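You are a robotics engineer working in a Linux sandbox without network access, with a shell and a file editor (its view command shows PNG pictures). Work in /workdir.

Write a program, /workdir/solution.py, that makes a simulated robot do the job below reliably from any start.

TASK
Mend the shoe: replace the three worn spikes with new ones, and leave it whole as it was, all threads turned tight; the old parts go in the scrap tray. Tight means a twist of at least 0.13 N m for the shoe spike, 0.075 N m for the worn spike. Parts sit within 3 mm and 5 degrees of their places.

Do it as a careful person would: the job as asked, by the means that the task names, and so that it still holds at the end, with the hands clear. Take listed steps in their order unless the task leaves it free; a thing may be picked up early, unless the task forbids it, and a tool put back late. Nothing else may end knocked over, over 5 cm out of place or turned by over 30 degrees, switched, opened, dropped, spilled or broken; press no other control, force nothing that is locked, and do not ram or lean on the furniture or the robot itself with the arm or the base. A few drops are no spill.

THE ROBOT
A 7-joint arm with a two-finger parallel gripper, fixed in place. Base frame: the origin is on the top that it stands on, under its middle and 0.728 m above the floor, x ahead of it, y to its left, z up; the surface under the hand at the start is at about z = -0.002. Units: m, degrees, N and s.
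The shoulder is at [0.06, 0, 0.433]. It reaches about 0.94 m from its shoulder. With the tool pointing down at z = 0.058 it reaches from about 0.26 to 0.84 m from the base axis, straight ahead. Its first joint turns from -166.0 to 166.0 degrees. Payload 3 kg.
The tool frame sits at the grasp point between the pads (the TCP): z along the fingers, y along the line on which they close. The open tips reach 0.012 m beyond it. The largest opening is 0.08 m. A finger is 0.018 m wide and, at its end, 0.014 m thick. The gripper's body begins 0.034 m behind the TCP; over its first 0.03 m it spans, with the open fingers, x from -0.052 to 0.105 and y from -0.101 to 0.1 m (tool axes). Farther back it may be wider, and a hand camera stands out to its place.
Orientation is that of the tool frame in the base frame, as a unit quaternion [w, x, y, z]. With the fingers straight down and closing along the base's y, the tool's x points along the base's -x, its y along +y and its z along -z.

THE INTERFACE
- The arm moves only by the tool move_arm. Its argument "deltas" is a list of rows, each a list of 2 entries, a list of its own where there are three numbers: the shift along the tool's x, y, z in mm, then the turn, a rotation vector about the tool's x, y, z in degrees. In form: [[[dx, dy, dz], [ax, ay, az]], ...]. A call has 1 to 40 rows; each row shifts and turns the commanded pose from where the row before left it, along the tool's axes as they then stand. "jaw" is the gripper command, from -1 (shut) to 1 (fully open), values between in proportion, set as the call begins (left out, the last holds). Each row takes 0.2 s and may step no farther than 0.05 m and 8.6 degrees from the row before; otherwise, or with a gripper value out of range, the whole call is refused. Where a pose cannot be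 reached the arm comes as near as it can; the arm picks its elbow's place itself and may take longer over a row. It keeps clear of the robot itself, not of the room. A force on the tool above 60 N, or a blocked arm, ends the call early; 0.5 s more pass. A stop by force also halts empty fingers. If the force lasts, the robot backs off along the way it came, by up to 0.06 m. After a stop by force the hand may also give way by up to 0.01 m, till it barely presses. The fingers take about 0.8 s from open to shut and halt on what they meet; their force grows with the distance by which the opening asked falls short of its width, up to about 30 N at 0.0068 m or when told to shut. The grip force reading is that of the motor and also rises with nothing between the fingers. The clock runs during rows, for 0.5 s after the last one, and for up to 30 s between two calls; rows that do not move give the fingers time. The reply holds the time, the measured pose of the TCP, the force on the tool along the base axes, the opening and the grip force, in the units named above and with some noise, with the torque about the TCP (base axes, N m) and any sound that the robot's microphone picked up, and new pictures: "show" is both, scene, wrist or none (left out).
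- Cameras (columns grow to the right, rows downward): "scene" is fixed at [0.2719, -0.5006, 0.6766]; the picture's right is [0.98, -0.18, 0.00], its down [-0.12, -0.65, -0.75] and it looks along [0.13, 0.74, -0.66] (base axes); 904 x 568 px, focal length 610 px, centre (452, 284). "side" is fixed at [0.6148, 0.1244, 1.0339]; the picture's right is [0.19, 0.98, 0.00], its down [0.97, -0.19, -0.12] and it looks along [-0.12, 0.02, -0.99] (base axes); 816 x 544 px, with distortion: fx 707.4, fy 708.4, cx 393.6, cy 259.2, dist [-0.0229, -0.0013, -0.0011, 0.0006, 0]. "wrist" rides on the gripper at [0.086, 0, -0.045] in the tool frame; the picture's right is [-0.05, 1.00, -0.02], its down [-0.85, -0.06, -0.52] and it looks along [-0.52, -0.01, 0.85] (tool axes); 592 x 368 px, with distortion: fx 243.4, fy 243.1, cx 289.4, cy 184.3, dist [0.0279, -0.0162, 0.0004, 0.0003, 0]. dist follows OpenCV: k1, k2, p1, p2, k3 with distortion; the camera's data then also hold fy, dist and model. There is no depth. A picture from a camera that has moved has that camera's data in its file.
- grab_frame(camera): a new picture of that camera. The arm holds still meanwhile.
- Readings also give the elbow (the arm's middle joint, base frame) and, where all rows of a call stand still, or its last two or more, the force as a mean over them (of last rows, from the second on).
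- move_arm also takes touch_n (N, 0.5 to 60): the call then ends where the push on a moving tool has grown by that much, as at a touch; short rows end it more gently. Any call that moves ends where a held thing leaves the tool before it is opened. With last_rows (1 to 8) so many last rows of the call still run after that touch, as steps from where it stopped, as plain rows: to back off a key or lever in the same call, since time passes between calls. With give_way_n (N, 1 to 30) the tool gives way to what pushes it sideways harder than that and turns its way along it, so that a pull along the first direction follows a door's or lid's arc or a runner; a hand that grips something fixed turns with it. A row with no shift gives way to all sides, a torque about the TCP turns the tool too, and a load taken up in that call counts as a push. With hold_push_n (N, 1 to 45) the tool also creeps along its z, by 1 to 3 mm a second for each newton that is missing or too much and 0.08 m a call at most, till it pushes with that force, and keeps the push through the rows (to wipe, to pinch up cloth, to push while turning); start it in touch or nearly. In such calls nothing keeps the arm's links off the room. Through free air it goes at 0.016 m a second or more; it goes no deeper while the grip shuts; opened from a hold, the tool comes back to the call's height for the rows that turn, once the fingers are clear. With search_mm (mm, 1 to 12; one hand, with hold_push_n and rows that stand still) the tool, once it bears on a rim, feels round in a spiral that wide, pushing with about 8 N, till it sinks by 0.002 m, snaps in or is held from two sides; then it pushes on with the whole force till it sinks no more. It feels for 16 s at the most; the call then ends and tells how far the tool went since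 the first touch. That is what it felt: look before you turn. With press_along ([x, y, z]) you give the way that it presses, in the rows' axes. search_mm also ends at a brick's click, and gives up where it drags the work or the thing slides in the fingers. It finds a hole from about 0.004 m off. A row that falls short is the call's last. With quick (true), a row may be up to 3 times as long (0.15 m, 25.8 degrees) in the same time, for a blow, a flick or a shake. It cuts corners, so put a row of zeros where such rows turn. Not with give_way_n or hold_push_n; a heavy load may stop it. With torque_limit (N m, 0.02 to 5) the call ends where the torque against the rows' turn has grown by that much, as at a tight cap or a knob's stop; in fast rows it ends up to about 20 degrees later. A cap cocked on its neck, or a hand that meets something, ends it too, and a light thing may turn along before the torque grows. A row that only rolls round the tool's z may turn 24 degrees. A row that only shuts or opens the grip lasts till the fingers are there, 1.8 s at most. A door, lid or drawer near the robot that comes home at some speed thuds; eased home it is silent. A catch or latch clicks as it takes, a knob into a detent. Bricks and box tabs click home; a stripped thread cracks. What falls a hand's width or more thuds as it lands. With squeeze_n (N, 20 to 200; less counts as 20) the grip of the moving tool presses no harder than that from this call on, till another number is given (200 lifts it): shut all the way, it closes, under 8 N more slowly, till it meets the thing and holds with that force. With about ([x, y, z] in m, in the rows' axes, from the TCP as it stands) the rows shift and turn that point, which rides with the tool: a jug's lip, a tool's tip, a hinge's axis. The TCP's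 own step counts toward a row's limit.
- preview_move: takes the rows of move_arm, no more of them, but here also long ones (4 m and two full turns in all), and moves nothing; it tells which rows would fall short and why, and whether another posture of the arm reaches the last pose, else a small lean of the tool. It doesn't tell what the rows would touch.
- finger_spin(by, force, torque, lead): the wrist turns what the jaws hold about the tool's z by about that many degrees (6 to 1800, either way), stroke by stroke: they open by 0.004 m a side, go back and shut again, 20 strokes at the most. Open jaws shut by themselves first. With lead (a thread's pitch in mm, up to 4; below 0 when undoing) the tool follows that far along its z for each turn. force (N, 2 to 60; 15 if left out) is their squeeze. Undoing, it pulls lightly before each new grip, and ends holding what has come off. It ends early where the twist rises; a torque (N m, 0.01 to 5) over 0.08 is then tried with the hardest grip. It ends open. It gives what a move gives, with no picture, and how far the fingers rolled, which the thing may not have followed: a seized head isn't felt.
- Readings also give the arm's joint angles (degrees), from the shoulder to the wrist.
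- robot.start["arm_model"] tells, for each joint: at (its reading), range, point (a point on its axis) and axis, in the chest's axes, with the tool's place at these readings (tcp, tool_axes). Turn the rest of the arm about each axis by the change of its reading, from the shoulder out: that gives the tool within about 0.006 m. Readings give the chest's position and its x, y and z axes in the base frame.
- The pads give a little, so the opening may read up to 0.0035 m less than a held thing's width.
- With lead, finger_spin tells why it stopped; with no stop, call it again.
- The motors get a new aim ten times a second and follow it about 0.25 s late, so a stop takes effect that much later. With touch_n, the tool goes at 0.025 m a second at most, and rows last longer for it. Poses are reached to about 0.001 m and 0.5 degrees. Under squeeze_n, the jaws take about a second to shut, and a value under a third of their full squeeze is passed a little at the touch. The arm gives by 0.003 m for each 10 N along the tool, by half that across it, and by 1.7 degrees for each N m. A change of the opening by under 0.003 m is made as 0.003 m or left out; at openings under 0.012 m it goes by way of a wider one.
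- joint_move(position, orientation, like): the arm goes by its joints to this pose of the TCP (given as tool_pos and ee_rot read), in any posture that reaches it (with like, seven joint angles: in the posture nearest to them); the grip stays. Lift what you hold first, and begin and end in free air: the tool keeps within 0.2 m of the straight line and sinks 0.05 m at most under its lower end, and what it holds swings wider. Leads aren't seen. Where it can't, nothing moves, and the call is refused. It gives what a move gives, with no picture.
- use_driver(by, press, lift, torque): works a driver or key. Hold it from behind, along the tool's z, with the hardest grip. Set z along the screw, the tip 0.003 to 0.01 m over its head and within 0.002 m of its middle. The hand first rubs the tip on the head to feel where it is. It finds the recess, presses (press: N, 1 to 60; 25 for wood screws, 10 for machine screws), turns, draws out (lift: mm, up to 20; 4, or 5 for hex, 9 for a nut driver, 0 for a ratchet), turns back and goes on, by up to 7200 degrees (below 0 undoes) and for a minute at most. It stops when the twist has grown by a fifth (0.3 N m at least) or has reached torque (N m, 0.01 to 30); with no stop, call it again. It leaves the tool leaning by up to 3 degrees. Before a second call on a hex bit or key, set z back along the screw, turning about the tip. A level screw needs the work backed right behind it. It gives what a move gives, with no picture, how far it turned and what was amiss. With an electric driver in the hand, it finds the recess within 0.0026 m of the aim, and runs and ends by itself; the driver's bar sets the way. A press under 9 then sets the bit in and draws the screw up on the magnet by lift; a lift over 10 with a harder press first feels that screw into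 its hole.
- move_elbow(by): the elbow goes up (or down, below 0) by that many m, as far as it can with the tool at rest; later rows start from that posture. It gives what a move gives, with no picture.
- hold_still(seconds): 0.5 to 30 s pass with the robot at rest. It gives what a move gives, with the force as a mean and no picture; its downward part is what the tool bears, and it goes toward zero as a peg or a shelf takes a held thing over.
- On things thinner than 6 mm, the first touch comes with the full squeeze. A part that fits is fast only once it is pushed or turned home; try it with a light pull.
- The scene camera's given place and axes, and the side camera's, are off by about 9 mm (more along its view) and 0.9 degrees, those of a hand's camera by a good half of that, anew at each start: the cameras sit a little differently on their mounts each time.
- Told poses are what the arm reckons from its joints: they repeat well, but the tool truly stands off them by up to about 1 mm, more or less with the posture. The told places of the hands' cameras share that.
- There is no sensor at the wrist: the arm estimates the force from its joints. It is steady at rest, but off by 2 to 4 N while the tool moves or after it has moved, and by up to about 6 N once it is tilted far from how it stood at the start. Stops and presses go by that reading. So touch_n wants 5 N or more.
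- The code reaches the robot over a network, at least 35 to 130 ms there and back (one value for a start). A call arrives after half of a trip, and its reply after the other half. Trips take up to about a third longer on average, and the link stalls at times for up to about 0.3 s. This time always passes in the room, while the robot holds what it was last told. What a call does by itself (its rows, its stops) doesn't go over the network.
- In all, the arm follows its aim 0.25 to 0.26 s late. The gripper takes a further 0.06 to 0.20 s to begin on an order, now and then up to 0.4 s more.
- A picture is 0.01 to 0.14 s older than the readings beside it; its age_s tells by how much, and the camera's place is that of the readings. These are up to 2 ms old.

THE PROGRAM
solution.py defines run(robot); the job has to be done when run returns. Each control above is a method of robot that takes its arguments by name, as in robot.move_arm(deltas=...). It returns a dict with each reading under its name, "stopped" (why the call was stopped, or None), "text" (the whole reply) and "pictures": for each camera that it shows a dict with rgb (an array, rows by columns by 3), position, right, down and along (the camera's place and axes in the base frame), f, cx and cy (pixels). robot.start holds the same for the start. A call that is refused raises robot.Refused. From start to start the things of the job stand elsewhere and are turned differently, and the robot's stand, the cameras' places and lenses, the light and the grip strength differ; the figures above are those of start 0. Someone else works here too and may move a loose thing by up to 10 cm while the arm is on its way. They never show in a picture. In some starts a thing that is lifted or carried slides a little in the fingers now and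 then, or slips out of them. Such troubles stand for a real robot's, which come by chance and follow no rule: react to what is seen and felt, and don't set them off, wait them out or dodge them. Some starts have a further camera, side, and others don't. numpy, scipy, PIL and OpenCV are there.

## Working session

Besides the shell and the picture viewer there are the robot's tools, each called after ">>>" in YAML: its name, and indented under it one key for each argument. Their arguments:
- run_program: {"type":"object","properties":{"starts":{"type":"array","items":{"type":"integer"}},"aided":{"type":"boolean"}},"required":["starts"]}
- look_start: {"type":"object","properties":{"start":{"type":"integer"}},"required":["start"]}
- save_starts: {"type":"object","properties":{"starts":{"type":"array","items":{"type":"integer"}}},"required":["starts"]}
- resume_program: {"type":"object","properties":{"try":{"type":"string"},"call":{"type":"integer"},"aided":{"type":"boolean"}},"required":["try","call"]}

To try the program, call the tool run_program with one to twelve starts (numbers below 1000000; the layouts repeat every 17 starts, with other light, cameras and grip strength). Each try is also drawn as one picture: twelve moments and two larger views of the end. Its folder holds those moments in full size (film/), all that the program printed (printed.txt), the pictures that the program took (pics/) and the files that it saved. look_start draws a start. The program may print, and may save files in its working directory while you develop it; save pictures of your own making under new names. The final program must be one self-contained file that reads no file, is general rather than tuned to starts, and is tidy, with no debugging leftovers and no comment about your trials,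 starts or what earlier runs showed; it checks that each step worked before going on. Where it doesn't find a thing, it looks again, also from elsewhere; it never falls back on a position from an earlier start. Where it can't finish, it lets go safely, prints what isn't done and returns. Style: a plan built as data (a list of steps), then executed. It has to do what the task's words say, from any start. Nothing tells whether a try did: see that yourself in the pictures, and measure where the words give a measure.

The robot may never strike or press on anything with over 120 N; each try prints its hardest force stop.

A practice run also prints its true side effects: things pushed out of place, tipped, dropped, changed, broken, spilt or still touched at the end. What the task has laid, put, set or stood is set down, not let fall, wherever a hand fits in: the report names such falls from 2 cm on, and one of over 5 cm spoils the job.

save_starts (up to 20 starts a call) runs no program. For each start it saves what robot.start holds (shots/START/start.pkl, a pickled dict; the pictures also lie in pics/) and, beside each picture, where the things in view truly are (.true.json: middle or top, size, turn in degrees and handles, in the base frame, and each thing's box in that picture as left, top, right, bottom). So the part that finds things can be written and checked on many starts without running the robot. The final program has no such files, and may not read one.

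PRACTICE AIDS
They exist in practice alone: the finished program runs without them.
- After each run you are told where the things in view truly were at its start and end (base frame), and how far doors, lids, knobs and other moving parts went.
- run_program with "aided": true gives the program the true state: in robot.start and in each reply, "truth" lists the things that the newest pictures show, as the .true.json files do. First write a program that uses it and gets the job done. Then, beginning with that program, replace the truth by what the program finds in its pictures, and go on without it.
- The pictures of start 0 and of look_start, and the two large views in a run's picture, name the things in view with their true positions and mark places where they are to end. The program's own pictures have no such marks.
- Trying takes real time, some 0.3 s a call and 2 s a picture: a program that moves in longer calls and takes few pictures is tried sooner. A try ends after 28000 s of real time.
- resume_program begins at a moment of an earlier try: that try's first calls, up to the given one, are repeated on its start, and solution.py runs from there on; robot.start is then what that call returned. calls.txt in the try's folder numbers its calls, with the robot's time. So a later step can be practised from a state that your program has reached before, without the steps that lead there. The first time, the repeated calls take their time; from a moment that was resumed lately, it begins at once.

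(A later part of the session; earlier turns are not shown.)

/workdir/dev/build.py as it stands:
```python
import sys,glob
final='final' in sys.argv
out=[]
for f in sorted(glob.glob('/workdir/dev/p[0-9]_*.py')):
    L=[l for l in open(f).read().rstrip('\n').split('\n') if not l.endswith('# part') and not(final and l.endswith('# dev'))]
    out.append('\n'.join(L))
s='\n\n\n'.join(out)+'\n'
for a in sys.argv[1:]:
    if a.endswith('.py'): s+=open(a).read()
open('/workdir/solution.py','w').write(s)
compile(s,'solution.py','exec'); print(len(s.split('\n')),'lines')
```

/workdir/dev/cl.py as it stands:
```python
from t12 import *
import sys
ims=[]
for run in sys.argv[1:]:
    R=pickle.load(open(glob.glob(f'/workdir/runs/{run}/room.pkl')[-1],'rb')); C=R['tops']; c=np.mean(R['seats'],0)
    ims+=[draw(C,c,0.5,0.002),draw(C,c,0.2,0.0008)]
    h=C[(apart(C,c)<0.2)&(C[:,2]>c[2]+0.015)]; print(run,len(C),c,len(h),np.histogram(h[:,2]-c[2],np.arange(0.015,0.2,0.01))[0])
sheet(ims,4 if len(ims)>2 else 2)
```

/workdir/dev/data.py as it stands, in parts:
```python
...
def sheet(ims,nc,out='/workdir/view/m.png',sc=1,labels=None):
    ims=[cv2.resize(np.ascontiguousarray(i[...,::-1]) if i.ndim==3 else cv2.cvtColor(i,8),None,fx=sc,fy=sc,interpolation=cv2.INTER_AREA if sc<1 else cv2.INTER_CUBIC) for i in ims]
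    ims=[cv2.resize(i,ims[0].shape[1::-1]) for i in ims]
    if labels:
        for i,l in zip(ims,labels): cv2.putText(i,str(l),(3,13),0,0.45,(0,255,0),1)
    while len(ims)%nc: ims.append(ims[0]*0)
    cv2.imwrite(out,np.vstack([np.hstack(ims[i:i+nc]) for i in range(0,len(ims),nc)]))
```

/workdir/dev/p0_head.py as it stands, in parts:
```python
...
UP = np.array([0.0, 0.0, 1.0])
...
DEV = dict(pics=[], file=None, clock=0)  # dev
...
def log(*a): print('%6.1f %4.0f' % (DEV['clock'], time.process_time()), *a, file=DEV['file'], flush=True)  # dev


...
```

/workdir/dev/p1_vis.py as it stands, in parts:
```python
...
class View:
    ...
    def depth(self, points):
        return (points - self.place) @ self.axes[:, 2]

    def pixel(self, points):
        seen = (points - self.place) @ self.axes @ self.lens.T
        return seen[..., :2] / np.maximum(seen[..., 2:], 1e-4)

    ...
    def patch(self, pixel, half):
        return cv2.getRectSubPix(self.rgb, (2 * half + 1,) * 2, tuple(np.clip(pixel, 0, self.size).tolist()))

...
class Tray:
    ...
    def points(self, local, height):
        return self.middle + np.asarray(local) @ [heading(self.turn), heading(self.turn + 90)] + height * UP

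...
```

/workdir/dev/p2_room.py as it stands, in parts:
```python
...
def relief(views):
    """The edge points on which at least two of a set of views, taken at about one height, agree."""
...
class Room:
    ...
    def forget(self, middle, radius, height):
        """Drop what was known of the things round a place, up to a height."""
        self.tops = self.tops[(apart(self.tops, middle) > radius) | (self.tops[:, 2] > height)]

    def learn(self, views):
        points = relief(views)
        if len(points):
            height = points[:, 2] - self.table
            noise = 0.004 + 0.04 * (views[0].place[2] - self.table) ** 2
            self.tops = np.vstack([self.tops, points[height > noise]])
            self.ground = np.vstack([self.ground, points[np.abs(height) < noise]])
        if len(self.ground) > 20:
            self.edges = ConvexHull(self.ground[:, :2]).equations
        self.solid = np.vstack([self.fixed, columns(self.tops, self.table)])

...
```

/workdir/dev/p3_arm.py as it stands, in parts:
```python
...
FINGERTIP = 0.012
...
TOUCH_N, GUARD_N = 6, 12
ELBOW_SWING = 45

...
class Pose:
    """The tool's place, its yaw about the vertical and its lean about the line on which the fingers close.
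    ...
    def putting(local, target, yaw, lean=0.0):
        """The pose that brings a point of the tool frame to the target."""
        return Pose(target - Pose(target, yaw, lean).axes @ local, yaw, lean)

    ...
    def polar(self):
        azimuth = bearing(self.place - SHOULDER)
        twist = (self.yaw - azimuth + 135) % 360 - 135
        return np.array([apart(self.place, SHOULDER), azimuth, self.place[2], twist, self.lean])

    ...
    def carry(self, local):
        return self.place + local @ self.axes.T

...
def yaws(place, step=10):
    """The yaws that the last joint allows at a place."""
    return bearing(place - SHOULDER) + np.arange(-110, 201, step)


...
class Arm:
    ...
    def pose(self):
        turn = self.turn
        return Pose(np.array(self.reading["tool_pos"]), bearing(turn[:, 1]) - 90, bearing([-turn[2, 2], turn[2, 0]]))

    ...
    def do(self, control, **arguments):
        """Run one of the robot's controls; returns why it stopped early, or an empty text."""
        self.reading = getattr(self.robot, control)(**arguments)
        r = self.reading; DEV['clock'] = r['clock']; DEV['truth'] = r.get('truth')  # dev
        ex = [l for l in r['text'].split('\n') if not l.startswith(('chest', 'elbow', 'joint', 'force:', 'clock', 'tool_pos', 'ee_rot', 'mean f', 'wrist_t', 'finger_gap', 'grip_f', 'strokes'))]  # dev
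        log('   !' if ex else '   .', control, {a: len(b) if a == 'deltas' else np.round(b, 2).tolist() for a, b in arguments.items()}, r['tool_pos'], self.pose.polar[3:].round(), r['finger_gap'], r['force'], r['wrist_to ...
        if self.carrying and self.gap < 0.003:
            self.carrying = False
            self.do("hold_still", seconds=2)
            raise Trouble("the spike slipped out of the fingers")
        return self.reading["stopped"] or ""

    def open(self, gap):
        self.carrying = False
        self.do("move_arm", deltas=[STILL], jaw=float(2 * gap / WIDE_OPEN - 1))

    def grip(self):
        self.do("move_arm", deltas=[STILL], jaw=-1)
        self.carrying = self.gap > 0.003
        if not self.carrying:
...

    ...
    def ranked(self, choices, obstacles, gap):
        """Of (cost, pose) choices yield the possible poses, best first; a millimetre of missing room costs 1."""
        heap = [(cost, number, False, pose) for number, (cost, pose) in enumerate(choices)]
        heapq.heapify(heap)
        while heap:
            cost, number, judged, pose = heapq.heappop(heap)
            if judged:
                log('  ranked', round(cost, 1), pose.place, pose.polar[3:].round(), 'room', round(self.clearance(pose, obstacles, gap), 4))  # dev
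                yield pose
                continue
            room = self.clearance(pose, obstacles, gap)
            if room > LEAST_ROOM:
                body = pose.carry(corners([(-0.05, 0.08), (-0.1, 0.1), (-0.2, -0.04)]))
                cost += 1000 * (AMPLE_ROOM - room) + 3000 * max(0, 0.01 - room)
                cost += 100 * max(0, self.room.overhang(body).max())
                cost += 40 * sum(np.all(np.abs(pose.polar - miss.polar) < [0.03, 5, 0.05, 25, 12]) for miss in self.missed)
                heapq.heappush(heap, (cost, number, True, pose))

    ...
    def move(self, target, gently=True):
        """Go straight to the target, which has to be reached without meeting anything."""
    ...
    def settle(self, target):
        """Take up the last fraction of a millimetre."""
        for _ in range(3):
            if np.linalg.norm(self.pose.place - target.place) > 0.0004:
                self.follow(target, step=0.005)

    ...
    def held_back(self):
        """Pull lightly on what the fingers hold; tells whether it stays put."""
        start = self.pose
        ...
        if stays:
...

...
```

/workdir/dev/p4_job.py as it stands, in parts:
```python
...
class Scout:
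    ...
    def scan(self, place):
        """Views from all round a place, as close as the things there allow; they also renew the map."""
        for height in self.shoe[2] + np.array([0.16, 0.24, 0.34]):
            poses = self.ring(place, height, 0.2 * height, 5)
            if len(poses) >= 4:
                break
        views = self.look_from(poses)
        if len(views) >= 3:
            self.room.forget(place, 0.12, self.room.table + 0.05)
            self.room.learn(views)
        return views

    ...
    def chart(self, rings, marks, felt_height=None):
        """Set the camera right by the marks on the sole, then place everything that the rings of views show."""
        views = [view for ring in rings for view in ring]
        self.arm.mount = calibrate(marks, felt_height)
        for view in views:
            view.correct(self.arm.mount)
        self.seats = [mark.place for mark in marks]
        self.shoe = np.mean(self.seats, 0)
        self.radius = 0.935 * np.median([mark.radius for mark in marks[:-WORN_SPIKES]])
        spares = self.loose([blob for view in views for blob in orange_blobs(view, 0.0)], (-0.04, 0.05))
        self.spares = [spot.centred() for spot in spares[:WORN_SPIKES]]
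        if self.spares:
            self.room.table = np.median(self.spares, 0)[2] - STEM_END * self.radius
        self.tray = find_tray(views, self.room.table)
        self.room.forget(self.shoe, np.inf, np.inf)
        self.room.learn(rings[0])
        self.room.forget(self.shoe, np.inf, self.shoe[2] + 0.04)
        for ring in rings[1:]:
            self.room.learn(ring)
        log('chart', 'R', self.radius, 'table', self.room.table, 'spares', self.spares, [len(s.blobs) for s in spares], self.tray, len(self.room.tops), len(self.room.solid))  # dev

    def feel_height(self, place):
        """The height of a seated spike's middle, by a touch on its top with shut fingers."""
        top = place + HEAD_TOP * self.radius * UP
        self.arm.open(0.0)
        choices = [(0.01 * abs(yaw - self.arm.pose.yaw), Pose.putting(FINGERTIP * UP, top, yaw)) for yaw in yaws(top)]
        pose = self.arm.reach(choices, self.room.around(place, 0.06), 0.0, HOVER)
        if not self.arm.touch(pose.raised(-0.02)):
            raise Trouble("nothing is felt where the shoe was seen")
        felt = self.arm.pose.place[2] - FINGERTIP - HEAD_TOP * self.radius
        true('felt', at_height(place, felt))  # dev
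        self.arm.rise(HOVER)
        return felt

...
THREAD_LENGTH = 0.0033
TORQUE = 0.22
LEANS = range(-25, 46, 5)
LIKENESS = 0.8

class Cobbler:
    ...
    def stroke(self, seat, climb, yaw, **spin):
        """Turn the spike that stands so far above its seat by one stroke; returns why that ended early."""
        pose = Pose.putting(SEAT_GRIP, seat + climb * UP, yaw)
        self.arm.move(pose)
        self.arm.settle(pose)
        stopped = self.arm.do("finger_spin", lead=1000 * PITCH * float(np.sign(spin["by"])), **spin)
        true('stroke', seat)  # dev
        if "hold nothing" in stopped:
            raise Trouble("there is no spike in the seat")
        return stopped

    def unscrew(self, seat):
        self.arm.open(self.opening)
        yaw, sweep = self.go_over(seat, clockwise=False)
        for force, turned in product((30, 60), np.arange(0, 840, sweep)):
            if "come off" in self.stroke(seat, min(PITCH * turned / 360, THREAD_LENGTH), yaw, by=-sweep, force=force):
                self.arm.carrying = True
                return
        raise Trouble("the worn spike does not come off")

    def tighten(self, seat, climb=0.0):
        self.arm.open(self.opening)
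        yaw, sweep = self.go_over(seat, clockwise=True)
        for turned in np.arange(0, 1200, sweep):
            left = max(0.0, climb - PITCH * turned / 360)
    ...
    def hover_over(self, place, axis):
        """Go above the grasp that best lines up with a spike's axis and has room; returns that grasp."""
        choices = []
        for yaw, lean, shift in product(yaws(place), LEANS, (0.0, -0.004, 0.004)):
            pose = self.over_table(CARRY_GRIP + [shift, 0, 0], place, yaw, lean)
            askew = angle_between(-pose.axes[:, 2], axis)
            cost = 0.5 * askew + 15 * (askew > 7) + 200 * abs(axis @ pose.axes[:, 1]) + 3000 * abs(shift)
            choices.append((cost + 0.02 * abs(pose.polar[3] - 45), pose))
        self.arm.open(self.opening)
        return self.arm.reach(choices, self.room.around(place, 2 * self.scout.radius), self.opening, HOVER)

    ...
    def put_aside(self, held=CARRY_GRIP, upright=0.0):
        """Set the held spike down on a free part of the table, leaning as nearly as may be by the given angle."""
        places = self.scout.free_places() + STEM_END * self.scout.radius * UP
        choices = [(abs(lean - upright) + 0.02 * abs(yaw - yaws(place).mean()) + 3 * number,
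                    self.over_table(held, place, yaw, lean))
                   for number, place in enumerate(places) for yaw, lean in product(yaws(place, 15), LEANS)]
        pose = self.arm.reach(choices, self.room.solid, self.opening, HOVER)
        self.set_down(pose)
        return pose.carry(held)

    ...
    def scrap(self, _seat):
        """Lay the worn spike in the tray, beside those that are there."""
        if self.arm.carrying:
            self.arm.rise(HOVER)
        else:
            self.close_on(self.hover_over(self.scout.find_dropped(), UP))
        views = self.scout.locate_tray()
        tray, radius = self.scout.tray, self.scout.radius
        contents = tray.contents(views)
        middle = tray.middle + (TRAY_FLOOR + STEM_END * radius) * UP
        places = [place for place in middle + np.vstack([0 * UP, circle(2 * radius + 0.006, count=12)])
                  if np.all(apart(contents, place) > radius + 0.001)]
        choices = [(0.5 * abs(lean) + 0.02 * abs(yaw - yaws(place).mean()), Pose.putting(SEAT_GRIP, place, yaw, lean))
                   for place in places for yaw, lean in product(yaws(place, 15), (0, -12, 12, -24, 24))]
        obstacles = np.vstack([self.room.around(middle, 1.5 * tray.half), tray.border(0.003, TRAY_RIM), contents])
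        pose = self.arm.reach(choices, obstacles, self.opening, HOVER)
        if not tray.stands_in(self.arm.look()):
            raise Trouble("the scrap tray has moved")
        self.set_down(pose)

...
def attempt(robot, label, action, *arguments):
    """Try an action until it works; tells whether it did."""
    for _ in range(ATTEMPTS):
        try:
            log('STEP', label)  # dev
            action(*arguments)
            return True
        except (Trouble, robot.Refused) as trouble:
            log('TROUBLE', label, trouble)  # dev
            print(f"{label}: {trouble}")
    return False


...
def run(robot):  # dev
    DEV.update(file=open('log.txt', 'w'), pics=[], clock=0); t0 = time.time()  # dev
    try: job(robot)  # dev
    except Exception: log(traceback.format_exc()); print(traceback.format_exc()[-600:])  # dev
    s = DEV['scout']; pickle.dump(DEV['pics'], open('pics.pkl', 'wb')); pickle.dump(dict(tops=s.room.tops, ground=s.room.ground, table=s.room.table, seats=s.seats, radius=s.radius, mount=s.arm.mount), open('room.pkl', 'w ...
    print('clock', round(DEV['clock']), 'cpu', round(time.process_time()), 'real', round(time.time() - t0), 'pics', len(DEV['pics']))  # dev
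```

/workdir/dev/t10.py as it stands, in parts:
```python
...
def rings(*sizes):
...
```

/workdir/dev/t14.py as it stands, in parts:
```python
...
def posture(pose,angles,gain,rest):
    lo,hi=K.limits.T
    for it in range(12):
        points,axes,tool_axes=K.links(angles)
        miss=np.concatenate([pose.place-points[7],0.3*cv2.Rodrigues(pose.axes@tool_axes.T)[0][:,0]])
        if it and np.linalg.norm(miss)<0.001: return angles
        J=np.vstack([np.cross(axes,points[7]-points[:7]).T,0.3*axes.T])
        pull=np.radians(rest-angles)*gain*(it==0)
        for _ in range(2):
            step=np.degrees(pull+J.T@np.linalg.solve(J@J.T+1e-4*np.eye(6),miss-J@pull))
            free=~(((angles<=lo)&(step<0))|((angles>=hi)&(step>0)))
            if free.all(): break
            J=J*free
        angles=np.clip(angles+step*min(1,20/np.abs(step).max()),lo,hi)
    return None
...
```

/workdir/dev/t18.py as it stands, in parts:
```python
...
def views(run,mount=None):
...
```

View /workdir/view/m.png

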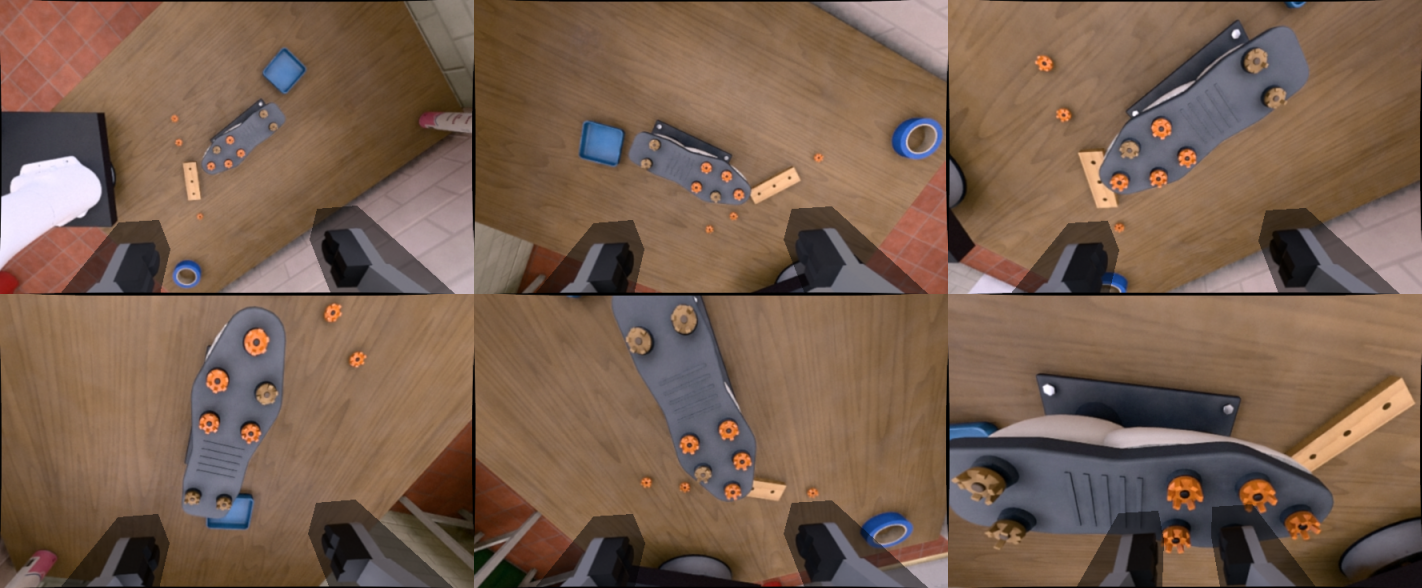

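```bash
cd /workdir/dev; cat > ed.py <<'E'
def ed(f,*pairs):
    s=open('/workdir/dev/'+f).read()
    for a,b in zip(pairs[::2],pairs[1::2]):
        assert s.count(a)==1,(f,s.count(a),a)
        s=s.replace(a,b)
    open('/workdir/dev/'+f,'w').write(s)
E
python - <<'E'
from ed import ed
ed('p2_room.py','def learn(self, views):\n        points = relief(views)\n','def learn(self, views, lowest=-1.0, highest=1.0):\n        points = relief(views)\n        points = points[(points[:, 2] > lowest) & (points[:, 2] < highest)]\n')
ed('p3_arm.py','''        for _ in range(3):
            if np.linalg.norm(self.pose.place - target.place) > 0.0004:''','''        for _ in range(2):
            if np.linalg.norm(self.pose.place - target.place) > 0.0008:''',
"        self.reading = getattr(self.robot, control)(**arguments)\n","        assert DEV['clock'] < 1900 and DEV.get('troubles', 0) < 9, 'dev cut-off'  # dev\n        self.reading = getattr(self.robot, control)(**arguments)\n")
ed('p4_job.py','''        self.room.learn(rings[0])
        self.room.forget(self.shoe, np.inf, self.shoe[2] + 0.04)
        for ring in rings[1:]:
            self.room.learn(ring)
''','''        self.room.learn(rings[0], lowest=self.shoe[2] + 0.04)
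        self.room.learn(rings[1])
        for ring in rings[2:]:
            self.room.learn(ring, highest=self.shoe[2] + 0.012)
''',
"            self.room.learn(views)\n","            self.room.learn(views, highest=self.shoe[2] + 0.012)\n",
'''        choices = [(0.01 * abs(yaw - self.arm.pose.yaw), Pose.putting(FINGERTIP * UP, top, yaw)) for yaw in yaws(top)]
''','''        choices = [(0, Pose.putting(FINGERTIP * UP, top, yaw)) for yaw in yaws(top)]
''',
'''        self.arm.move(pose)
        self.arm.settle(pose)
        stopped''','''        self.arm.move(pose)
        stopped''',
'''                self.arm.carrying = True
                return
''','''                self.arm.carrying = True
                return
            if sweep < FULL_STROKE:
                self.arm.grip()
                if not self.arm.held_back():
                    return
                self.arm.open(self.opening)
''',"TORQUE = 0.22\n","TORQUE = 0.22\nFULL_STROKE = 120\n",
"choices.append((cost + 0.02 * abs(pose.polar[3] - 45), pose))","choices.append((cost, pose))",
'''(abs(lean - upright) + 0.02 * abs(yaw - yaws(place).mean()) + 3 * number,
                    self.over_table''','''(abs(lean - upright) + 3 * number, self.over_table''',
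"(0.5 * abs(lean) + 0.02 * abs(yaw - yaws(place).mean()), ","(0.5 * abs(lean), ",
"log('TROUBLE', label, trouble)","log('TROUBLE', label, trouble); DEV['troubles'] = DEV.get('troubles', 0) + 1",
"pics=[], clock=0); t0","pics=[], clock=0, troubles=0); t0",
"print(traceback.format_exc()[-600:])","print(traceback.format_exc()[-200:])")
ed('p3_arm.py',"heap = [(cost, number, False, pose) for number, (cost, pose) in enumerate(choices)]",
"heap = [(cost + 0.02 * abs(pose.polar[3] - EASY_TWIST), number, False, pose)\n                for number, (cost, pose) in enumerate(choices)]","ELBOW_SWING = 45","ELBOW_SWING, EASY_TWIST = 50, 25")
E
python build.py
```

```text
1385 lines
```

>>> run_program:
  starts: [0,2,4,5,7,13]
  aided: true

```text
start 0: the program ran to its end; ended at 980 s after 488 calls; force stops 0; side effects: none; picture: runs/013_start0/film.png
truly, at the start (base frame, m): shoe spike middle [0.456, 0.077, 0.126], turned -140.0 degrees; shoe spike middle [0.403, -0.151, 0.004], turned 35.0 degrees; shoe spike middle [0.503, 0.085, 0.126], turned -140.0 degrees; shoe spike middle [0.507, 0.15, 0.126], turned -140.0 degrees; shoe spike middle [0.536, 0.115, 0.126], turned -140.0 degrees; shoe spike middle [0.329, 0.197, 0.004], turned -67.0 degrees; shoe spike middle [0.339, 0.119, 0.004], turned -105.0 degrees; worn spike middle [0.593, 0.22, 0.126], turned -140.0 degrees; worn spike middle [0.471, 0.123, 0.126], turned -140.0 degrees; worn spike middle [0.621, 0.187, 0.126], turned -140.0 degrees; spike scrap top [0.669, 0.345, 0.001], turned -130.0 degrees; spike block middle [0.379, -0.016, 0.004], turned -84.0 degrees
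truly, at the end (base frame, m): shoe spike middle [0.456, 0.077, 0.126], turned -137.0 degrees; shoe spike middle [0.621, 0.187, 0.126], turned 141.0 degrees; shoe spike middle [0.503, 0.085, 0.126], turned -137.0 degrees; shoe spike middle [0.507, 0.15, 0.126], turned -139.0 degrees; shoe spike middle [0.536, 0.115, 0.126], turned -136.0 degrees; shoe spike middle [0.471, 0.123, 0.126], turned -32.0 degrees; shoe spike middle [0.593, 0.22, 0.126], turned -9.0 degrees; worn spike middle [0.669, 0.346, 0.008], turned -51.0 degrees; worn spike middle [0.683, 0.371, 0.008], turned -91.0 degrees; worn spike middle [0.646, 0.333, 0.008], turned -105.0 degrees; spike scrap top [0.67, 0.345, 0.001], turned -130.0 degrees; spike block middle [0.379, -0.016, 0.004], turned -84.0 degrees; scrap tray middle [0.67, 0.345, 0.007], turned -130.0 degrees
start new spike 1 in its thread: the new spike is not where it was expected
The shoe is mended.
clock 980 cpu 125 real 918 pics 75

start 2: the program ran to its end; ended at 291 s after 170 calls; force stops 0; side effects: none; picture: runs/013_start2/film.png
truly, at the start (base frame, m): shoe spike middle [0.353, -0.521, 0.131], turned -84.0 degrees; shoe spike middle [0.552, -0.647, 0.003], turned -140.0 degrees; shoe spike middle [0.374, -0.475, 0.131], turned -84.0 degrees; shoe spike middle [0.319, -0.434, 0.131], turned -84.0 degrees; shoe spike middle [0.084, -0.332, 0.003], turned 27.0 degrees; shoe spike middle [0.308, -0.318, 0.131], turned -84.0 degrees; shoe spike middle [0.274, -0.565, 0.003], turned 101.0 degrees; worn spike middle [0.322, -0.481, 0.131], turned -84.0 degrees; worn spike middle [0.367, -0.429, 0.131], turned -84.0 degrees; worn spike middle [0.352, -0.313, 0.131], turned -84.0 degrees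; spike scrap top [0.407, -0.219, 0.0], turned -105.0 degrees
truly, at the end (base frame, m): shoe spike middle [0.353, -0.521, 0.131], turned -84.0 degrees; shoe spike middle [0.552, -0.647, 0.003], turned -140.0 degrees; shoe spike middle [0.374, -0.475, 0.131], turned -84.0 degrees; shoe spike middle [0.319, -0.434, 0.131], turned -84.0 degrees; shoe spike middle [0.114, -0.326, 0.003], turned -156.0 degrees; shoe spike middle [0.308, -0.318, 0.131], turned -84.0 degrees; shoe spike middle [0.274, -0.565, 0.003], turned 101.0 degrees; worn spike middle [0.322, -0.481, 0.131], turned -84.0 degrees; worn spike middle [0.407, -0.22, 0.007], turned 127.0 degrees; worn spike middle [0.352, -0.313, 0.131], turned -84.0 degrees; spike scrap top [0.407, -0.219, 0.0], turned -105.0 degrees; scrap tray middle [0.407, -0.219, 0.007], turned -105.0 degrees
start new spike 1 in its thread: the arm did not get to its place (out of reach)
start new spike 1 in its thread: there is no room to turn the spike
start new spike 1 in its thread: there is no room to turn the spike
start new spike 1 in its thread: there is no room to turn the spike
start new spike 1 in its thread: there is no room to turn the spike
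unscrew worn spike 2: there is no room to turn the spike
unscrew worn spike 2: there is no room to turn the spike
unscrew worn spike 2: there is no room to turn the spike
unscrew worn spike 2: there is no room to turn the spike
tion.py", line 715, in do
    assert DEV['clock'] < 1900 and DEV.get('troubles', 0) < 9, 'dev cut-off'  # dev
           ^^^^^^^^^^^^^^^^^^^^^^^^^^^^^^^^^^^^^^^^^^^^^^^^^^
AssertionError: dev cut-off

clock 291 cpu 93 real 390 pics 35

start 4: the program ran to its end; ended at 936 s after 448 calls; force stops 0; side effects: none; picture: runs/013_start4/film.png
truly, at the start (base frame, m): shoe spike middle [0.349, 0.378, 0.143], turned -84.0 degrees; shoe spike middle [0.455, 0.479, 0.0], turned 105.0 degrees; shoe spike middle [0.374, 0.43, 0.143], turned -84.0 degrees; shoe spike middle [0.312, 0.477, 0.143], turned -84.0 degrees; shoe spike middle [0.366, 0.482, 0.143], turned -84.0 degrees; shoe spike middle [0.212, 0.183, 0.0], turned -100.0 degrees; shoe spike middle [0.4, 0.186, 0.0], turned 1.0 degrees; worn spike middle [0.315, 0.424, 0.143], turned -84.0 degrees; worn spike middle [0.301, 0.608, 0.143], turned -84.0 degrees; worn spike middle [0.352, 0.613, 0.143], turned -84.0 degrees; spike scrap top [0.238, 0.791, -0.004], turned -122.0 degrees; spike block middle [0.34, 0.299, 0.0], turned -53.0 degrees
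truly, at the end (base frame, m): shoe spike middle [0.349, 0.378, 0.143], turned -83.0 degrees; shoe spike middle [0.301, 0.608, 0.143], turned 102.0 degrees; shoe spike middle [0.374, 0.43, 0.143], turned -84.0 degrees; shoe spike middle [0.312, 0.477, 0.143], turned -84.0 degrees; shoe spike middle [0.366, 0.482, 0.143], turned -84.0 degrees; shoe spike middle [0.352, 0.613, 0.143], turned -114.0 degrees; shoe spike middle [0.315, 0.424, 0.143], turned 78.0 degrees; worn spike middle [0.224, 0.769, 0.004], turned 162.0 degrees; worn spike middle [0.253, 0.769, 0.005], turned -17.0 degrees; worn spike middle [0.238, 0.794, 0.005], turned 159.0 degrees; spike scrap top [0.238, 0.792, -0.004], turned -122.0 degrees; spike block middle [0.34, 0.299, 0.0], turned -53.0 degrees; scrap tray middle [0.238, 0.792, 0.004], turned -122.0 degrees
The shoe is mended.
clock 936 cpu 131 real 901 pics 66

start 5: the program ran to its end; ended at 930 s after 476 calls; force stops 0; side effects: none; picture: runs/013_start5/film.png
truly, at the start (base frame, m): shoe spike middle [0.288, 0.354, 0.152], turned -97.0 degrees; shoe spike middle [0.264, 0.408, 0.152], turned -97.0 degrees; shoe spike middle [0.325, 0.401, 0.152], turned -97.0 degrees; shoe spike middle [0.413, 0.431, 0.003], turned -111.0 degrees; shoe spike middle [0.101, 0.506, 0.003], turned -155.0 degrees; shoe spike middle [0.429, 0.274, 0.003], turned 143.0 degrees; shoe spike middle [0.344, 0.592, 0.152], turned -97.0 degrees; worn spike middle [0.291, 0.598, 0.152], turned -97.0 degrees; worn spike middle [0.272, 0.463, 0.152], turned -97.0 degrees; worn spike middle [0.329, 0.456, 0.152], turned -97.0 degrees; spike scrap top [0.162, 0.654, -0.001], turned 134.0 degrees; scrap tray middle [0.162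, 0.654, 0.007], turned 134.0 degrees
truly, at the end (base frame, m): shoe spike middle [0.288, 0.354, 0.152], turned -95.0 degrees; shoe spike middle [0.264, 0.408, 0.152], turned -95.0 degrees; shoe spike middle [0.325, 0.401, 0.152], turned -94.0 degrees; shoe spike middle [0.329, 0.456, 0.152], turned -59.0 degrees; shoe spike middle [0.291, 0.598, 0.152], turned -15.0 degrees; shoe spike middle [0.272, 0.463, 0.152], turned -28.0 degrees; shoe spike middle [0.344, 0.592, 0.152], turned -94.0 degrees; worn spike middle [0.162, 0.655, 0.007], turned -154.0 degrees; worn spike middle [0.19, 0.638, 0.007], turned 57.0 degrees; worn spike middle [0.136, 0.639, 0.007], turned 136.0 degrees; spike scrap top [0.162, 0.654, -0.001], turned 134.0 degrees; scrap tray middle [0.162, 0.654, 0.007], turned 134.0 degrees; spike block middle [0.209, 0.233, 0.003], turned 22.0 degrees
start new spike 2 in its thread: the new spike is not where it was expected
The shoe is mended.
clock 930 cpu 145 real 873 pics 79

start 7: the program ran to its end; ended at 1194 s after 635 calls; force stops 0; side effects: none; picture: runs/013_start7/film.png
truly, at the start (base frame, m): shoe spike middle [0.246, 0.323, 0.143], turned -95.0 degrees; shoe spike middle [0.472, 0.207, 0.005], turned 99.0 degrees; shoe spike middle [0.278, 0.367, 0.143], turned -95.0 degrees; shoe spike middle [0.116, 0.418, 0.005], turned -137.0 degrees; shoe spike middle [0.507, 0.406, 0.005], turned -71.0 degrees; shoe spike middle [0.24, 0.548, 0.143], turned -95.0 degrees; shoe spike middle [0.289, 0.544, 0.143], turned -95.0 degrees; worn spike middle [0.281, 0.418, 0.143], turned -95.0 degrees; worn spike middle [0.228, 0.423, 0.143], turned -95.0 degrees; worn spike middle [0.222, 0.372, 0.143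], turned -95.0 degrees; spike scrap top [0.262, 0.722, 0.002], turned -61.0 degrees
truly, at the end (base frame, m): shoe spike middle [0.246, 0.323, 0.143], turned -92.0 degrees; shoe spike middle [0.062, 0.456, 0.01], turned -136.0 degrees; shoe spike middle [0.278, 0.367, 0.143], turned -93.0 degrees; shoe spike middle [0.281, 0.418, 0.143], turned -35.0 degrees; shoe spike middle [0.222, 0.372, 0.143], turned -13.0 degrees; shoe spike middle [0.24, 0.548, 0.143], turned -93.0 degrees; shoe spike middle [0.289, 0.544, 0.144], turned -91.0 degrees; worn spike middle [0.254, 0.694, 0.009], turned -73.0 degrees; worn spike middle [0.289, 0.741, 0.009], turned -154.0 degrees; worn spike middle [0.247, 0.752, 0.009], turned -55.0 degrees; spike scrap top [0.262, 0.725, 0.002], turned -61.0 degrees; scrap tray middle [0.262, 0.725, 0.009], turned -61.0 degrees
start new spike 3 in its thread: the spike slipped out of the fingers
start new spike 3 in its thread: the new spike has moved
start new spike 3 in its thread: the new spike has moved
start new spike 3 in its thread: the spike slipped out of the fingers
start new spike 3 in its thread: the new spike has moved
Not done: start new spike 3 in its thread; turn new spike 3 tight
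clock 1194 cpu 158 real 1045 pics 110

start 13: the program ran to its end; ended at 1696 s after 1086 calls; force stops 0; side effects: none; picture: runs/013_start13/film.png
truly, at the start (base frame, m): shoe spike middle [0.548, 0.431, 0.146], turned 6.0 degrees; shoe spike middle [0.654, 0.554, 0.004], turned 105.0 degrees; shoe spike middle [0.437, 0.543, 0.004], turned 154.0 degrees; shoe spike middle [0.452, 0.393, 0.146], turned 6.0 degrees; shoe spike middle [0.446, 0.447, 0.146], turned 6.0 degrees; shoe spike middle [0.323, 0.381, 0.146], turned 6.0 degrees; shoe spike middle [0.479, 0.598, 0.004], turned 64.0 degrees; worn spike middle [0.504, 0.397, 0.146], turned 6.0 degrees; worn spike middle [0.498, 0.455, 0.146], turned 6.0 degrees; worn spike middle [0.318, 0.431, 0.146], turned 6.0 degrees; spike scrap top [0.132, 0.414, 0.001], turned 22.0 degrees; spike block middle [0.66, 0.376, 0.022], turned 147.0 degrees
truly, at the end (base frame, m): shoe spike middle [0.548, 0.431, 0.146], turned 7.0 degrees; shoe spike middle [0.303, 0.617, 0.004], turned 130.0 degrees; shoe spike middle [0.498, 0.455, 0.146], turned 10.0 degrees; shoe spike middle [0.452, 0.393, 0.146], turned 8.0 degrees; shoe spike middle [0.446, 0.447, 0.146], turned 9.0 degrees; shoe spike middle [0.323, 0.381, 0.146], turned 9.0 degrees; shoe spike middle [0.318, 0.431, 0.146], turned 132.0 degrees; worn spike middle [0.116, 0.44, 0.009], turned 112.0 degrees; worn spike middle [0.147, 0.388, 0.009], turned 88.0 degrees; worn spike middle [0.131, 0.415, 0.009], turned 60.0 degrees; spike scrap top [0.132, 0.415, 0.001], turned 22.0 degrees; spike block middle [0.66, 0.376, 0.022], turned 147.0 degrees
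lay worn spike 3 in the scrap tray: the hand finds no way there
start new spike 3 in its thread: the hand finds no way there
start new spike 3 in its thread: the hand finds no way there
start new spike 3 in its thread: the hand finds no way there
start new spike 3 in its thread: the new spike is not where it was expected
start new spike 3 in its thread: the hand finds no way there
Not done: start new spike 3 in its thread; turn new spike 3 tight
clock 1696 cpu 291 real 1533 pics 155
```

```bash
cd /workdir/dev; cat > lg.py <<'E'
import sys,re,glob
# lg.py RUN t0 t1 [all]
run,t0,t1=sys.argv[1],float(sys.argv[2]),float(sys.argv[3]); full=len(sys.argv)>4
for l in open(glob.glob(f'/workdir/runs/{run}/log.txt')[-1]):
    try: t=float(l[:6])
    except: continue
    if t0<=t<=t1 and (full or '   . ' not in l or 'picture' in l):
        l=l.replace('the force on the tool changed by as much as was asked; the commanded pose now lies on the row\'s line, as far along as the tool got','TOUCH').replace("move_arm {'deltas': ",'{').replace('np.float64','').replace('shoe spike','S').replace('worn spike','W').replace("'",'')
        l=re.sub(r' +',' ',l[:6]+l[11:]).strip()
        if 'picture' in l: print('p'+l.split()[-1],end=' ')
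        else: print(l[:260])
E
grep TROUBLE ../runs/013_*/log.txt | cut -c9-140; python lg.py 013_start7 700 1080 | grep -v "stroke\|finger_spin"
```

```text
013_start0/log.txt: 274.5   79 TROUBLE start new spike 1 in its thread the new spike is not where it was expected
013_start13/log.txt: 762.0  139 TROUBLE lay worn spike 3 in the scrap tray the hand finds no way there
013_start13/log.txt: 922.1  162 TROUBLE start new spike 3 in its thread the hand finds no way there
013_start13/log.txt:1017.5  186 TROUBLE start new spike 3 in its thread the hand finds no way there
013_start13/log.txt:1174.8  211 TROUBLE start new spike 3 in its thread the hand finds no way there
013_start13/log.txt:1355.1  241 TROUBLE start new spike 3 in its thread the new spike is not where it was expected
013_start13/log.txt:1583.6  288 TROUBLE start new spike 3 in its thread the hand finds no way there
013_start2/log.txt: 280.8   89 TROUBLE start new spike 1 in its thread the arm did not get to its place (out of reach)
013_start2/log.txt: 281.5   90 TROUBLE start new spike 1 in its thread there is no room to turn the spike
013_start2/log.txt: 283.1   91 TROUBLE start new spike 1 in its thread there is no room to turn the spike
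013_start2/log.txt: 284.6   91 TROUBLE start new spike 1 in its thread there is no room to turn the spike
013_start2/log.txt: 286.1   92 TROUBLE start new spike 1 in its thread there is no room to turn the spike
013_start2/log.txt: 288.8   93 TROUBLE unscrew worn spike 2 there is no room to turn the spike
013_start2/log.txt: 289.6   93 TROUBLE unscrew worn spike 2 there is no room to turn the spike
013_start2/log.txt: 290.4   93 TROUBLE unscrew worn spike 2 there is no room to turn the spike
013_start2/log.txt: 291.2   93 TROUBLE unscrew worn spike 2 there is no room to turn the spike
013_start5/log.txt: 476.5  107 TROUBLE start new spike 2 in its thread the new spike is not where it was expected
013_start7/log.txt: 816.5  118 TROUBLE start new spike 3 in its thread the spike slipped out of the fingers
013_start7/log.txt: 888.1  129 TROUBLE start new spike 3 in its thread the new spike has moved
013_start7/log.txt: 939.2  136 TROUBLE start new spike 3 in its thread the new spike has moved
013_start7/log.txt:1034.2  146 TROUBLE start new spike 3 in its thread the spike slipped out of the fingers
013_start7/log.txt:1106.9  155 TROUBLE start new spike 3 in its thread the new spike has moved
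705.7 STEP lay W 3 in the scrap tray
p49 p50 p51 p52 p53 726.1 tray Tray(middle=array([ 0.2631, 0.7239, -0.003 ]), half=(0.055887145921587944), turn=(28.910697171554276), shade=np.float32(-0.39066))
726.1 ranked 6.6 [0.2895 0.7392 0.0196] [-50. 0.] room 0.0199
p54 742.9 ! {23, touch_n: 6} [0.2899, 0.7402, 0.0188] [-50. -0.] 0.0219 [0.2, 0.7, 0.6] 0.19 [69, 88, 9, 35, -11, 58, 53] stopped in row 17: TOUCH
744.8 TRUE set down W [0.289, 0.741, 0.009] est-true [ 0.4 -1.4 0.1] tilt 0 yaw -154.0 0.023
746.2 STEP start new spike 3 in its thread
p55 p56 p57 p58 p59 772.5 find_spare [0.4735 0.2063 0.0081] [(array([0.4725, 0.2059, 0.0046]), 5)]
772.5 TRUE spare S [0.472, 0.207, 0.005] est-true [ 0.3 -1. -1.4] tilt 0 yaw 99.0 0.023
778.5 ranked 2.2 [0.4723 0.206 0.0139] [0. 0.] room 0.0233
p60 793.7 see 0.983 off [-4.2 0. 3.7] in line [-0.4 0.1 -0.4] axis [ 0.0674 -0.0013 -0.9977]
793.7 TRUE match S [0.472, 0.207, 0.005] est-true [-4. -1. 5.] tilt 0 yaw 99.0 0.023
793.7 TRUE line S [0.472, 0.207, 0.005] est-true [-0.2 -0.9 1. ] tilt 0 yaw 99.0 0.023
p61 801.9 see 0.982 off [-4.3 0.2 2.3] in line [-0.3 0.3 -0.4] axis [-0.0381 0.0096 -0.9992]
801.9 TRUE match S [0.473, 0.207, 0.035] est-true [-3.2 -0.7 3.2] tilt 0 yaw 99.0 0.023
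801.9 TRUE line S [0.473, 0.207, 0.035] est-true [ 0.8 -0.6 0.5] tilt 0 yaw 99.0 0.023
801.9 go_over 10 22 [25. 25. 25. 25. 25. 25. 25. 25. 25. 25. 25. 25. 25. 25. 25. 25. 25. 25. 25. 25. 25. 25. 25. 25. 25. 25. 25. 25. 25. 25. 25. 25.]
813.9 ! {21} [0.3106, 0.3798, 0.2076] [80. 0.] 0.0 [0.5, -0.3, -0.8] 0.18 [31, 11, 24, 146, -10, 25, -72] heard: thud stopped in row 16: the held thing left the tool; the commanded pose is now the measured one
816.5 TROUBLE start new spike 3 in its thread the spike slipped out of the fingers
816.5 STEP start new spike 3 in its thread
p62 p63 p64 p65 p66 p67 p68 843.0 ! move_elbow {by: 0.2} [0.1622, 0.4085, 0.4302] [-70. 0.] 0.0 [-0.4, -0.7, -0.8] 0.1 [48, -24, 26, 141, 12, 61, 60] out of reach, approached as far as the arm can: row 1
p69 p70 p71 p72 p73 p74 867.8 find_spare [0.3562 0.3384 0.0046] [(array([0.3558, 0.3379, 0.0036]), 5)]
874.7 ranked 18.6 [0.3569 0.3382 0.0127] [110. -5.] room 0.0106
p75 888.1 see 0.938 off [-5.3 0.7 -3.8] in line [-4.9 0.7 -4.3] axis [ 0.9704 0.0063 -0.2414]
888.1 TROUBLE start new spike 3 in its thread the new spike has moved
888.1 STEP start new spike 3 in its thread
p76 p77 p78 p79 p80 916.7 find_spare [ 0.3563 0.3385 -0.0082] [(array([0.3558, 0.3379, 0.0031]), 5)]
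922.7 ranked 18.0 [0.3555 0.3369 0.0127] [90. -5.] room 0.0108
p81 939.2 see 0.937 off [-4.8 -1.3 -5.3] in line [-5.3 -1.3 -4.6] axis [ 0.949 -0.0317 -0.3136]
939.2 TROUBLE start new spike 3 in its thread the new spike has moved
939.2 STEP start new spike 3 in its thread
p82 p83 p84 p85 p86 968.4 find_spare [ 0.355 0.3373 -0.0094] [(array([0.3557, 0.338 , 0.0033]), 5)]
973.5 ranked 17.2 [0.3564 0.3362 0.0127] [90. -5.] room 0.0116
p87 990.1 see 0.942 off [-5.9 -1. 1.3] in line [-2.7 -0.9 -2.4] axis [ 0.9351 -0.053 -0.3505]
991.8 ranked 54.9 [0.3578 0.3349 0.0144] [ 90. -20.] room 0.025
p88 1009.3 see 0.935 off [-6.8 -1.2 2.8] in line [-3. -1.1 -2.3] axis [ 0.9993 0.0071 -0.0368]
1011.0 ranked 60.8 [0.3578 0.3349 0.0144] [ 90. -20.] room 0.025
p89 1012.0 see 0.934 off [-6.7 -1.2 2.7] in line [-3. -1. -2.3] axis [ 0.9995 -0.0021 -0.0315]
p90 1018.5 see 0.862 off [-0.3 -0. 9.1] in line [4.3 0. 5.4] axis [-0.3238 0.0065 -0.9461]
1018.5 TRUE match S [0.355, 0.339, 0.034] est-true [-1.7 0.3 6.3] tilt 179 yaw -117.0 0.023
1018.5 TRUE line S [0.355, 0.339, 0.034] est-true [3. 0.3 2.6] tilt 179 yaw -117.0 0.023
1018.5 ranked 1.1 [-0.0265 0.4718 0.0212] [ 25. -20.] room 0.025
1031.6 ! {18} [0.0241, 0.4736, 0.2062] [33. 0.] 0.0 [2.1, -0.8, -0.9] 0.07 [54, 16, 38, 141, -22, 28, -17] heard: thud stopped in row 16: the held thing left the tool; the commanded pose is now the measured one
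1034.2 TROUBLE start new spike 3 in its thread the spike slipped out of the fingers
1034.2 STEP start new spike 3 in its thread
p91 p92 p93 p94 p95 p96 p97 p98 p99 p100 p101 p102 
```

```bash
cd /workdir/dev; python lg.py 013_start7 1080 1110; cat > t19.py <<'E'
from t18 import *
import sys
ims=[];lab=[]
for run,idx,pl in (('013_start7',(70,72,75,81,87,88),[0.355,0.339,0.004]),('013_start7',(90,),None),('013_start7',(61,),None)):
    V,R=views(run)
    for i in idx:
        v=V[i]; p=np.array(pl) if pl else v.pose.carry(0.0075*UP); h=int(2.4*v.f*0.0117/v.depth(p))
        ims.append(cv2.resize(v.patch(v.pixel(p),h).astype(np.uint8),(240,240),interpolation=cv2.INTER_CUBIC)); lab.append(i)
    print(R['radius'],R['table'])
sheet(ims,4,labels=lab)
E
python t19.py; grep -h "chart" ../runs/013_*/log.txt | cut -c1-75; grep "TRUE seat" ../runs/013_*/log.txt | sed 's/.*013_start\([0-9]*\).*spike\(.*\)tilt.* \(0.0[0-9]*\)$/\1 \2 \3/' | awk '{k=$1; sub(/.*est-true/,""); a[k]=a[k] $0} END{for(k in a) print k,a[k]}' | sed 's/ \+/ /g; s/0\.0[0-9][0-9]* \[/[/g'
```

```text
p103 1082.2 find_spare [0.0633 0.4537 0.0089] [(array([0.064 , 0.454 , 0.0081]), 5)]
1082.2 TRUE spare S [0.062, 0.456, 0.01] est-true [ 3.8 -3.6 3. ] tilt 90 yaw -136.0 0.023
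1087.8 ranked 0.1 [0.0658 0.4524 0.0232] [20. 0.] room 0.025
p104 1092.9 see 0.973 off [-6.2 0.9 13.8] in line [3.3 0.9 2.9] axis [ 0.8876 -0.4554 -0.0691]
1092.9 TRUE match S [0.062, 0.456, 0.01] est-true [-1.5 -1.5 10.8] tilt 90 yaw -136.0 0.023
1092.9 TRUE line S [0.062, 0.456, 0.01] est-true [ 8. -1.5 -0.1] tilt 90 yaw -136.0 0.023
1094.5 ranked 62.6 [0.0673 0.4511 0.023 ] [ 50. -15.] room 0.0233
p105 1106.9 see 0.987 off [-4.9 0.4 14.5] in line [4. 0.5 3.1] axis [ 0.9217 0.0777 -0.38 ]
1106.9 TRUE match S [0.062, 0.456, 0.01] est-true [-0.6 0.6 10.3] tilt 90 yaw -136.0 0.023
1106.9 TRUE line S [0.062, 0.456, 0.01] est-true [ 8.3 0.7 -1.1] tilt 90 yaw -136.0 0.023
1106.9 TROUBLE start new spike 3 in its thread the new spike has moved
0.012251550725790612 -0.0029896325604107914
0.012251550725790612 -0.0029896325604107914
0.012251550725790612 -0.0029896325604107914
  48.2   31 chart R 0.010769206975074164 table 0.0015022223411747023 spares
 110.5   68 chart R 0.010612820119259085 table -0.0022076146683847964 spare
  46.4   31 chart R 0.012390910528669067 table 0.001416598497023686 spares 
 110.4   68 chart R 0.012275925532135865 table -0.004457267634598412 spares
  46.9   34 chart R 0.011403622702190398 table -0.0023192357241312023 spare
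 115.5   77 chart R 0.011260177165324408 table -0.0039466265829896565 spare
  46.5   34 chart R 0.012151101686833796 table -0.0029413946326351014 spare
 114.3   73 chart R 0.012070012066737298 table -0.008147315439352609 spares
  46.9   32 chart R 0.013065031770292843 table 0.002040632618406627 spares 
 114.3   74 chart R 0.013023252105998495 table -0.005049493376736576 spares
  50.1   33 chart R 0.0123520130772799 table -0.00583131568744825 spares [a
 122.0   76 chart R 0.012251550725790612 table -0.0029896325604107914 spare
0 [-0.1 0.1 -0.1] [-0.5 0.1 0.1] [-0.8 1. 0.1] [-1.2 1.1 0.2] [-0.3 0.3 -0.6] [-0.8 0.4 -0.7] [-1.1 0.7 -0.1] [-1.1 1.6 1.1] [-1.7 1.2 0.6] [-2.2 1.9 0.6] 0.02
2 [ 0.3 -1.1 0.2] [-0.7 -0.7 -0.2] [-0.5 -1. 0.1] [-0.1 -1.1 0.3] [ 0.1 -0.9 -0.8] [ 0.3 -0.8 -0.9] [-0.1 -1.3 -0.7] [-0.4 -1. 0.3] [-0.5 -1.5 0.8] [-0.8 -1.2 -0.1] 0.021
4 [0. 0.3 0.5] [0.6 0.2 0.6] [-0.2 -0.3 0.5] [-0.2 -0. 0.6] [-0.1 -0.4 -0.3] [-0.3 -0.5 -0.6] [ 0.3 -0.6 -0.3] [ 0.1 0.1 -0.6] [ 0.5 -0.1 -0.5] [ 0.5 0.1 -0.7] 0.024
5 [0.3 0.5 0.8] [0.6 0.9 0.7] [0. 0.8 0.7] [-0.4 0.4 1. ] [0.1 0.3 0.2] [ 0.5 -0.2 -0.1] [ 0.6 -0.3 -0.3] [0.4 0.1 0.1] [-0. 1.1 1. ] [0.2 0.6 0.2] 0.025
7 [ 1.1 -1.1 -0. ] [ 0.3 -0.4 -1. ] [ 1.2 -0.7 -0.4] [ 0.6 -0.5 -1. ] [ 0.2 -1.1 -1.5] [ 0.2 -1.7 -0.9] [ 0.3 -1.7 -1.3] [ 1. -1.6 -0.2] [ 0.9 -1.4 -0.3] [ 1.5 -0.7 0.4] 0.023
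13 [-0.4 -0.5 -1. ] [-0.4 -0.5 -1.2] [-0.3 -0.6 -0.9] [ 0.2 -0.7 -1. ] [-0.4 -0.8 -2. ] [-0.4 -0.8 -2.1] [-0.1 -0.8 -1.9] [-0. -0.9 -0.8] [-0.1 -1.3 -0.3] [-0.2 -1.5 -0.7] 0.024
```

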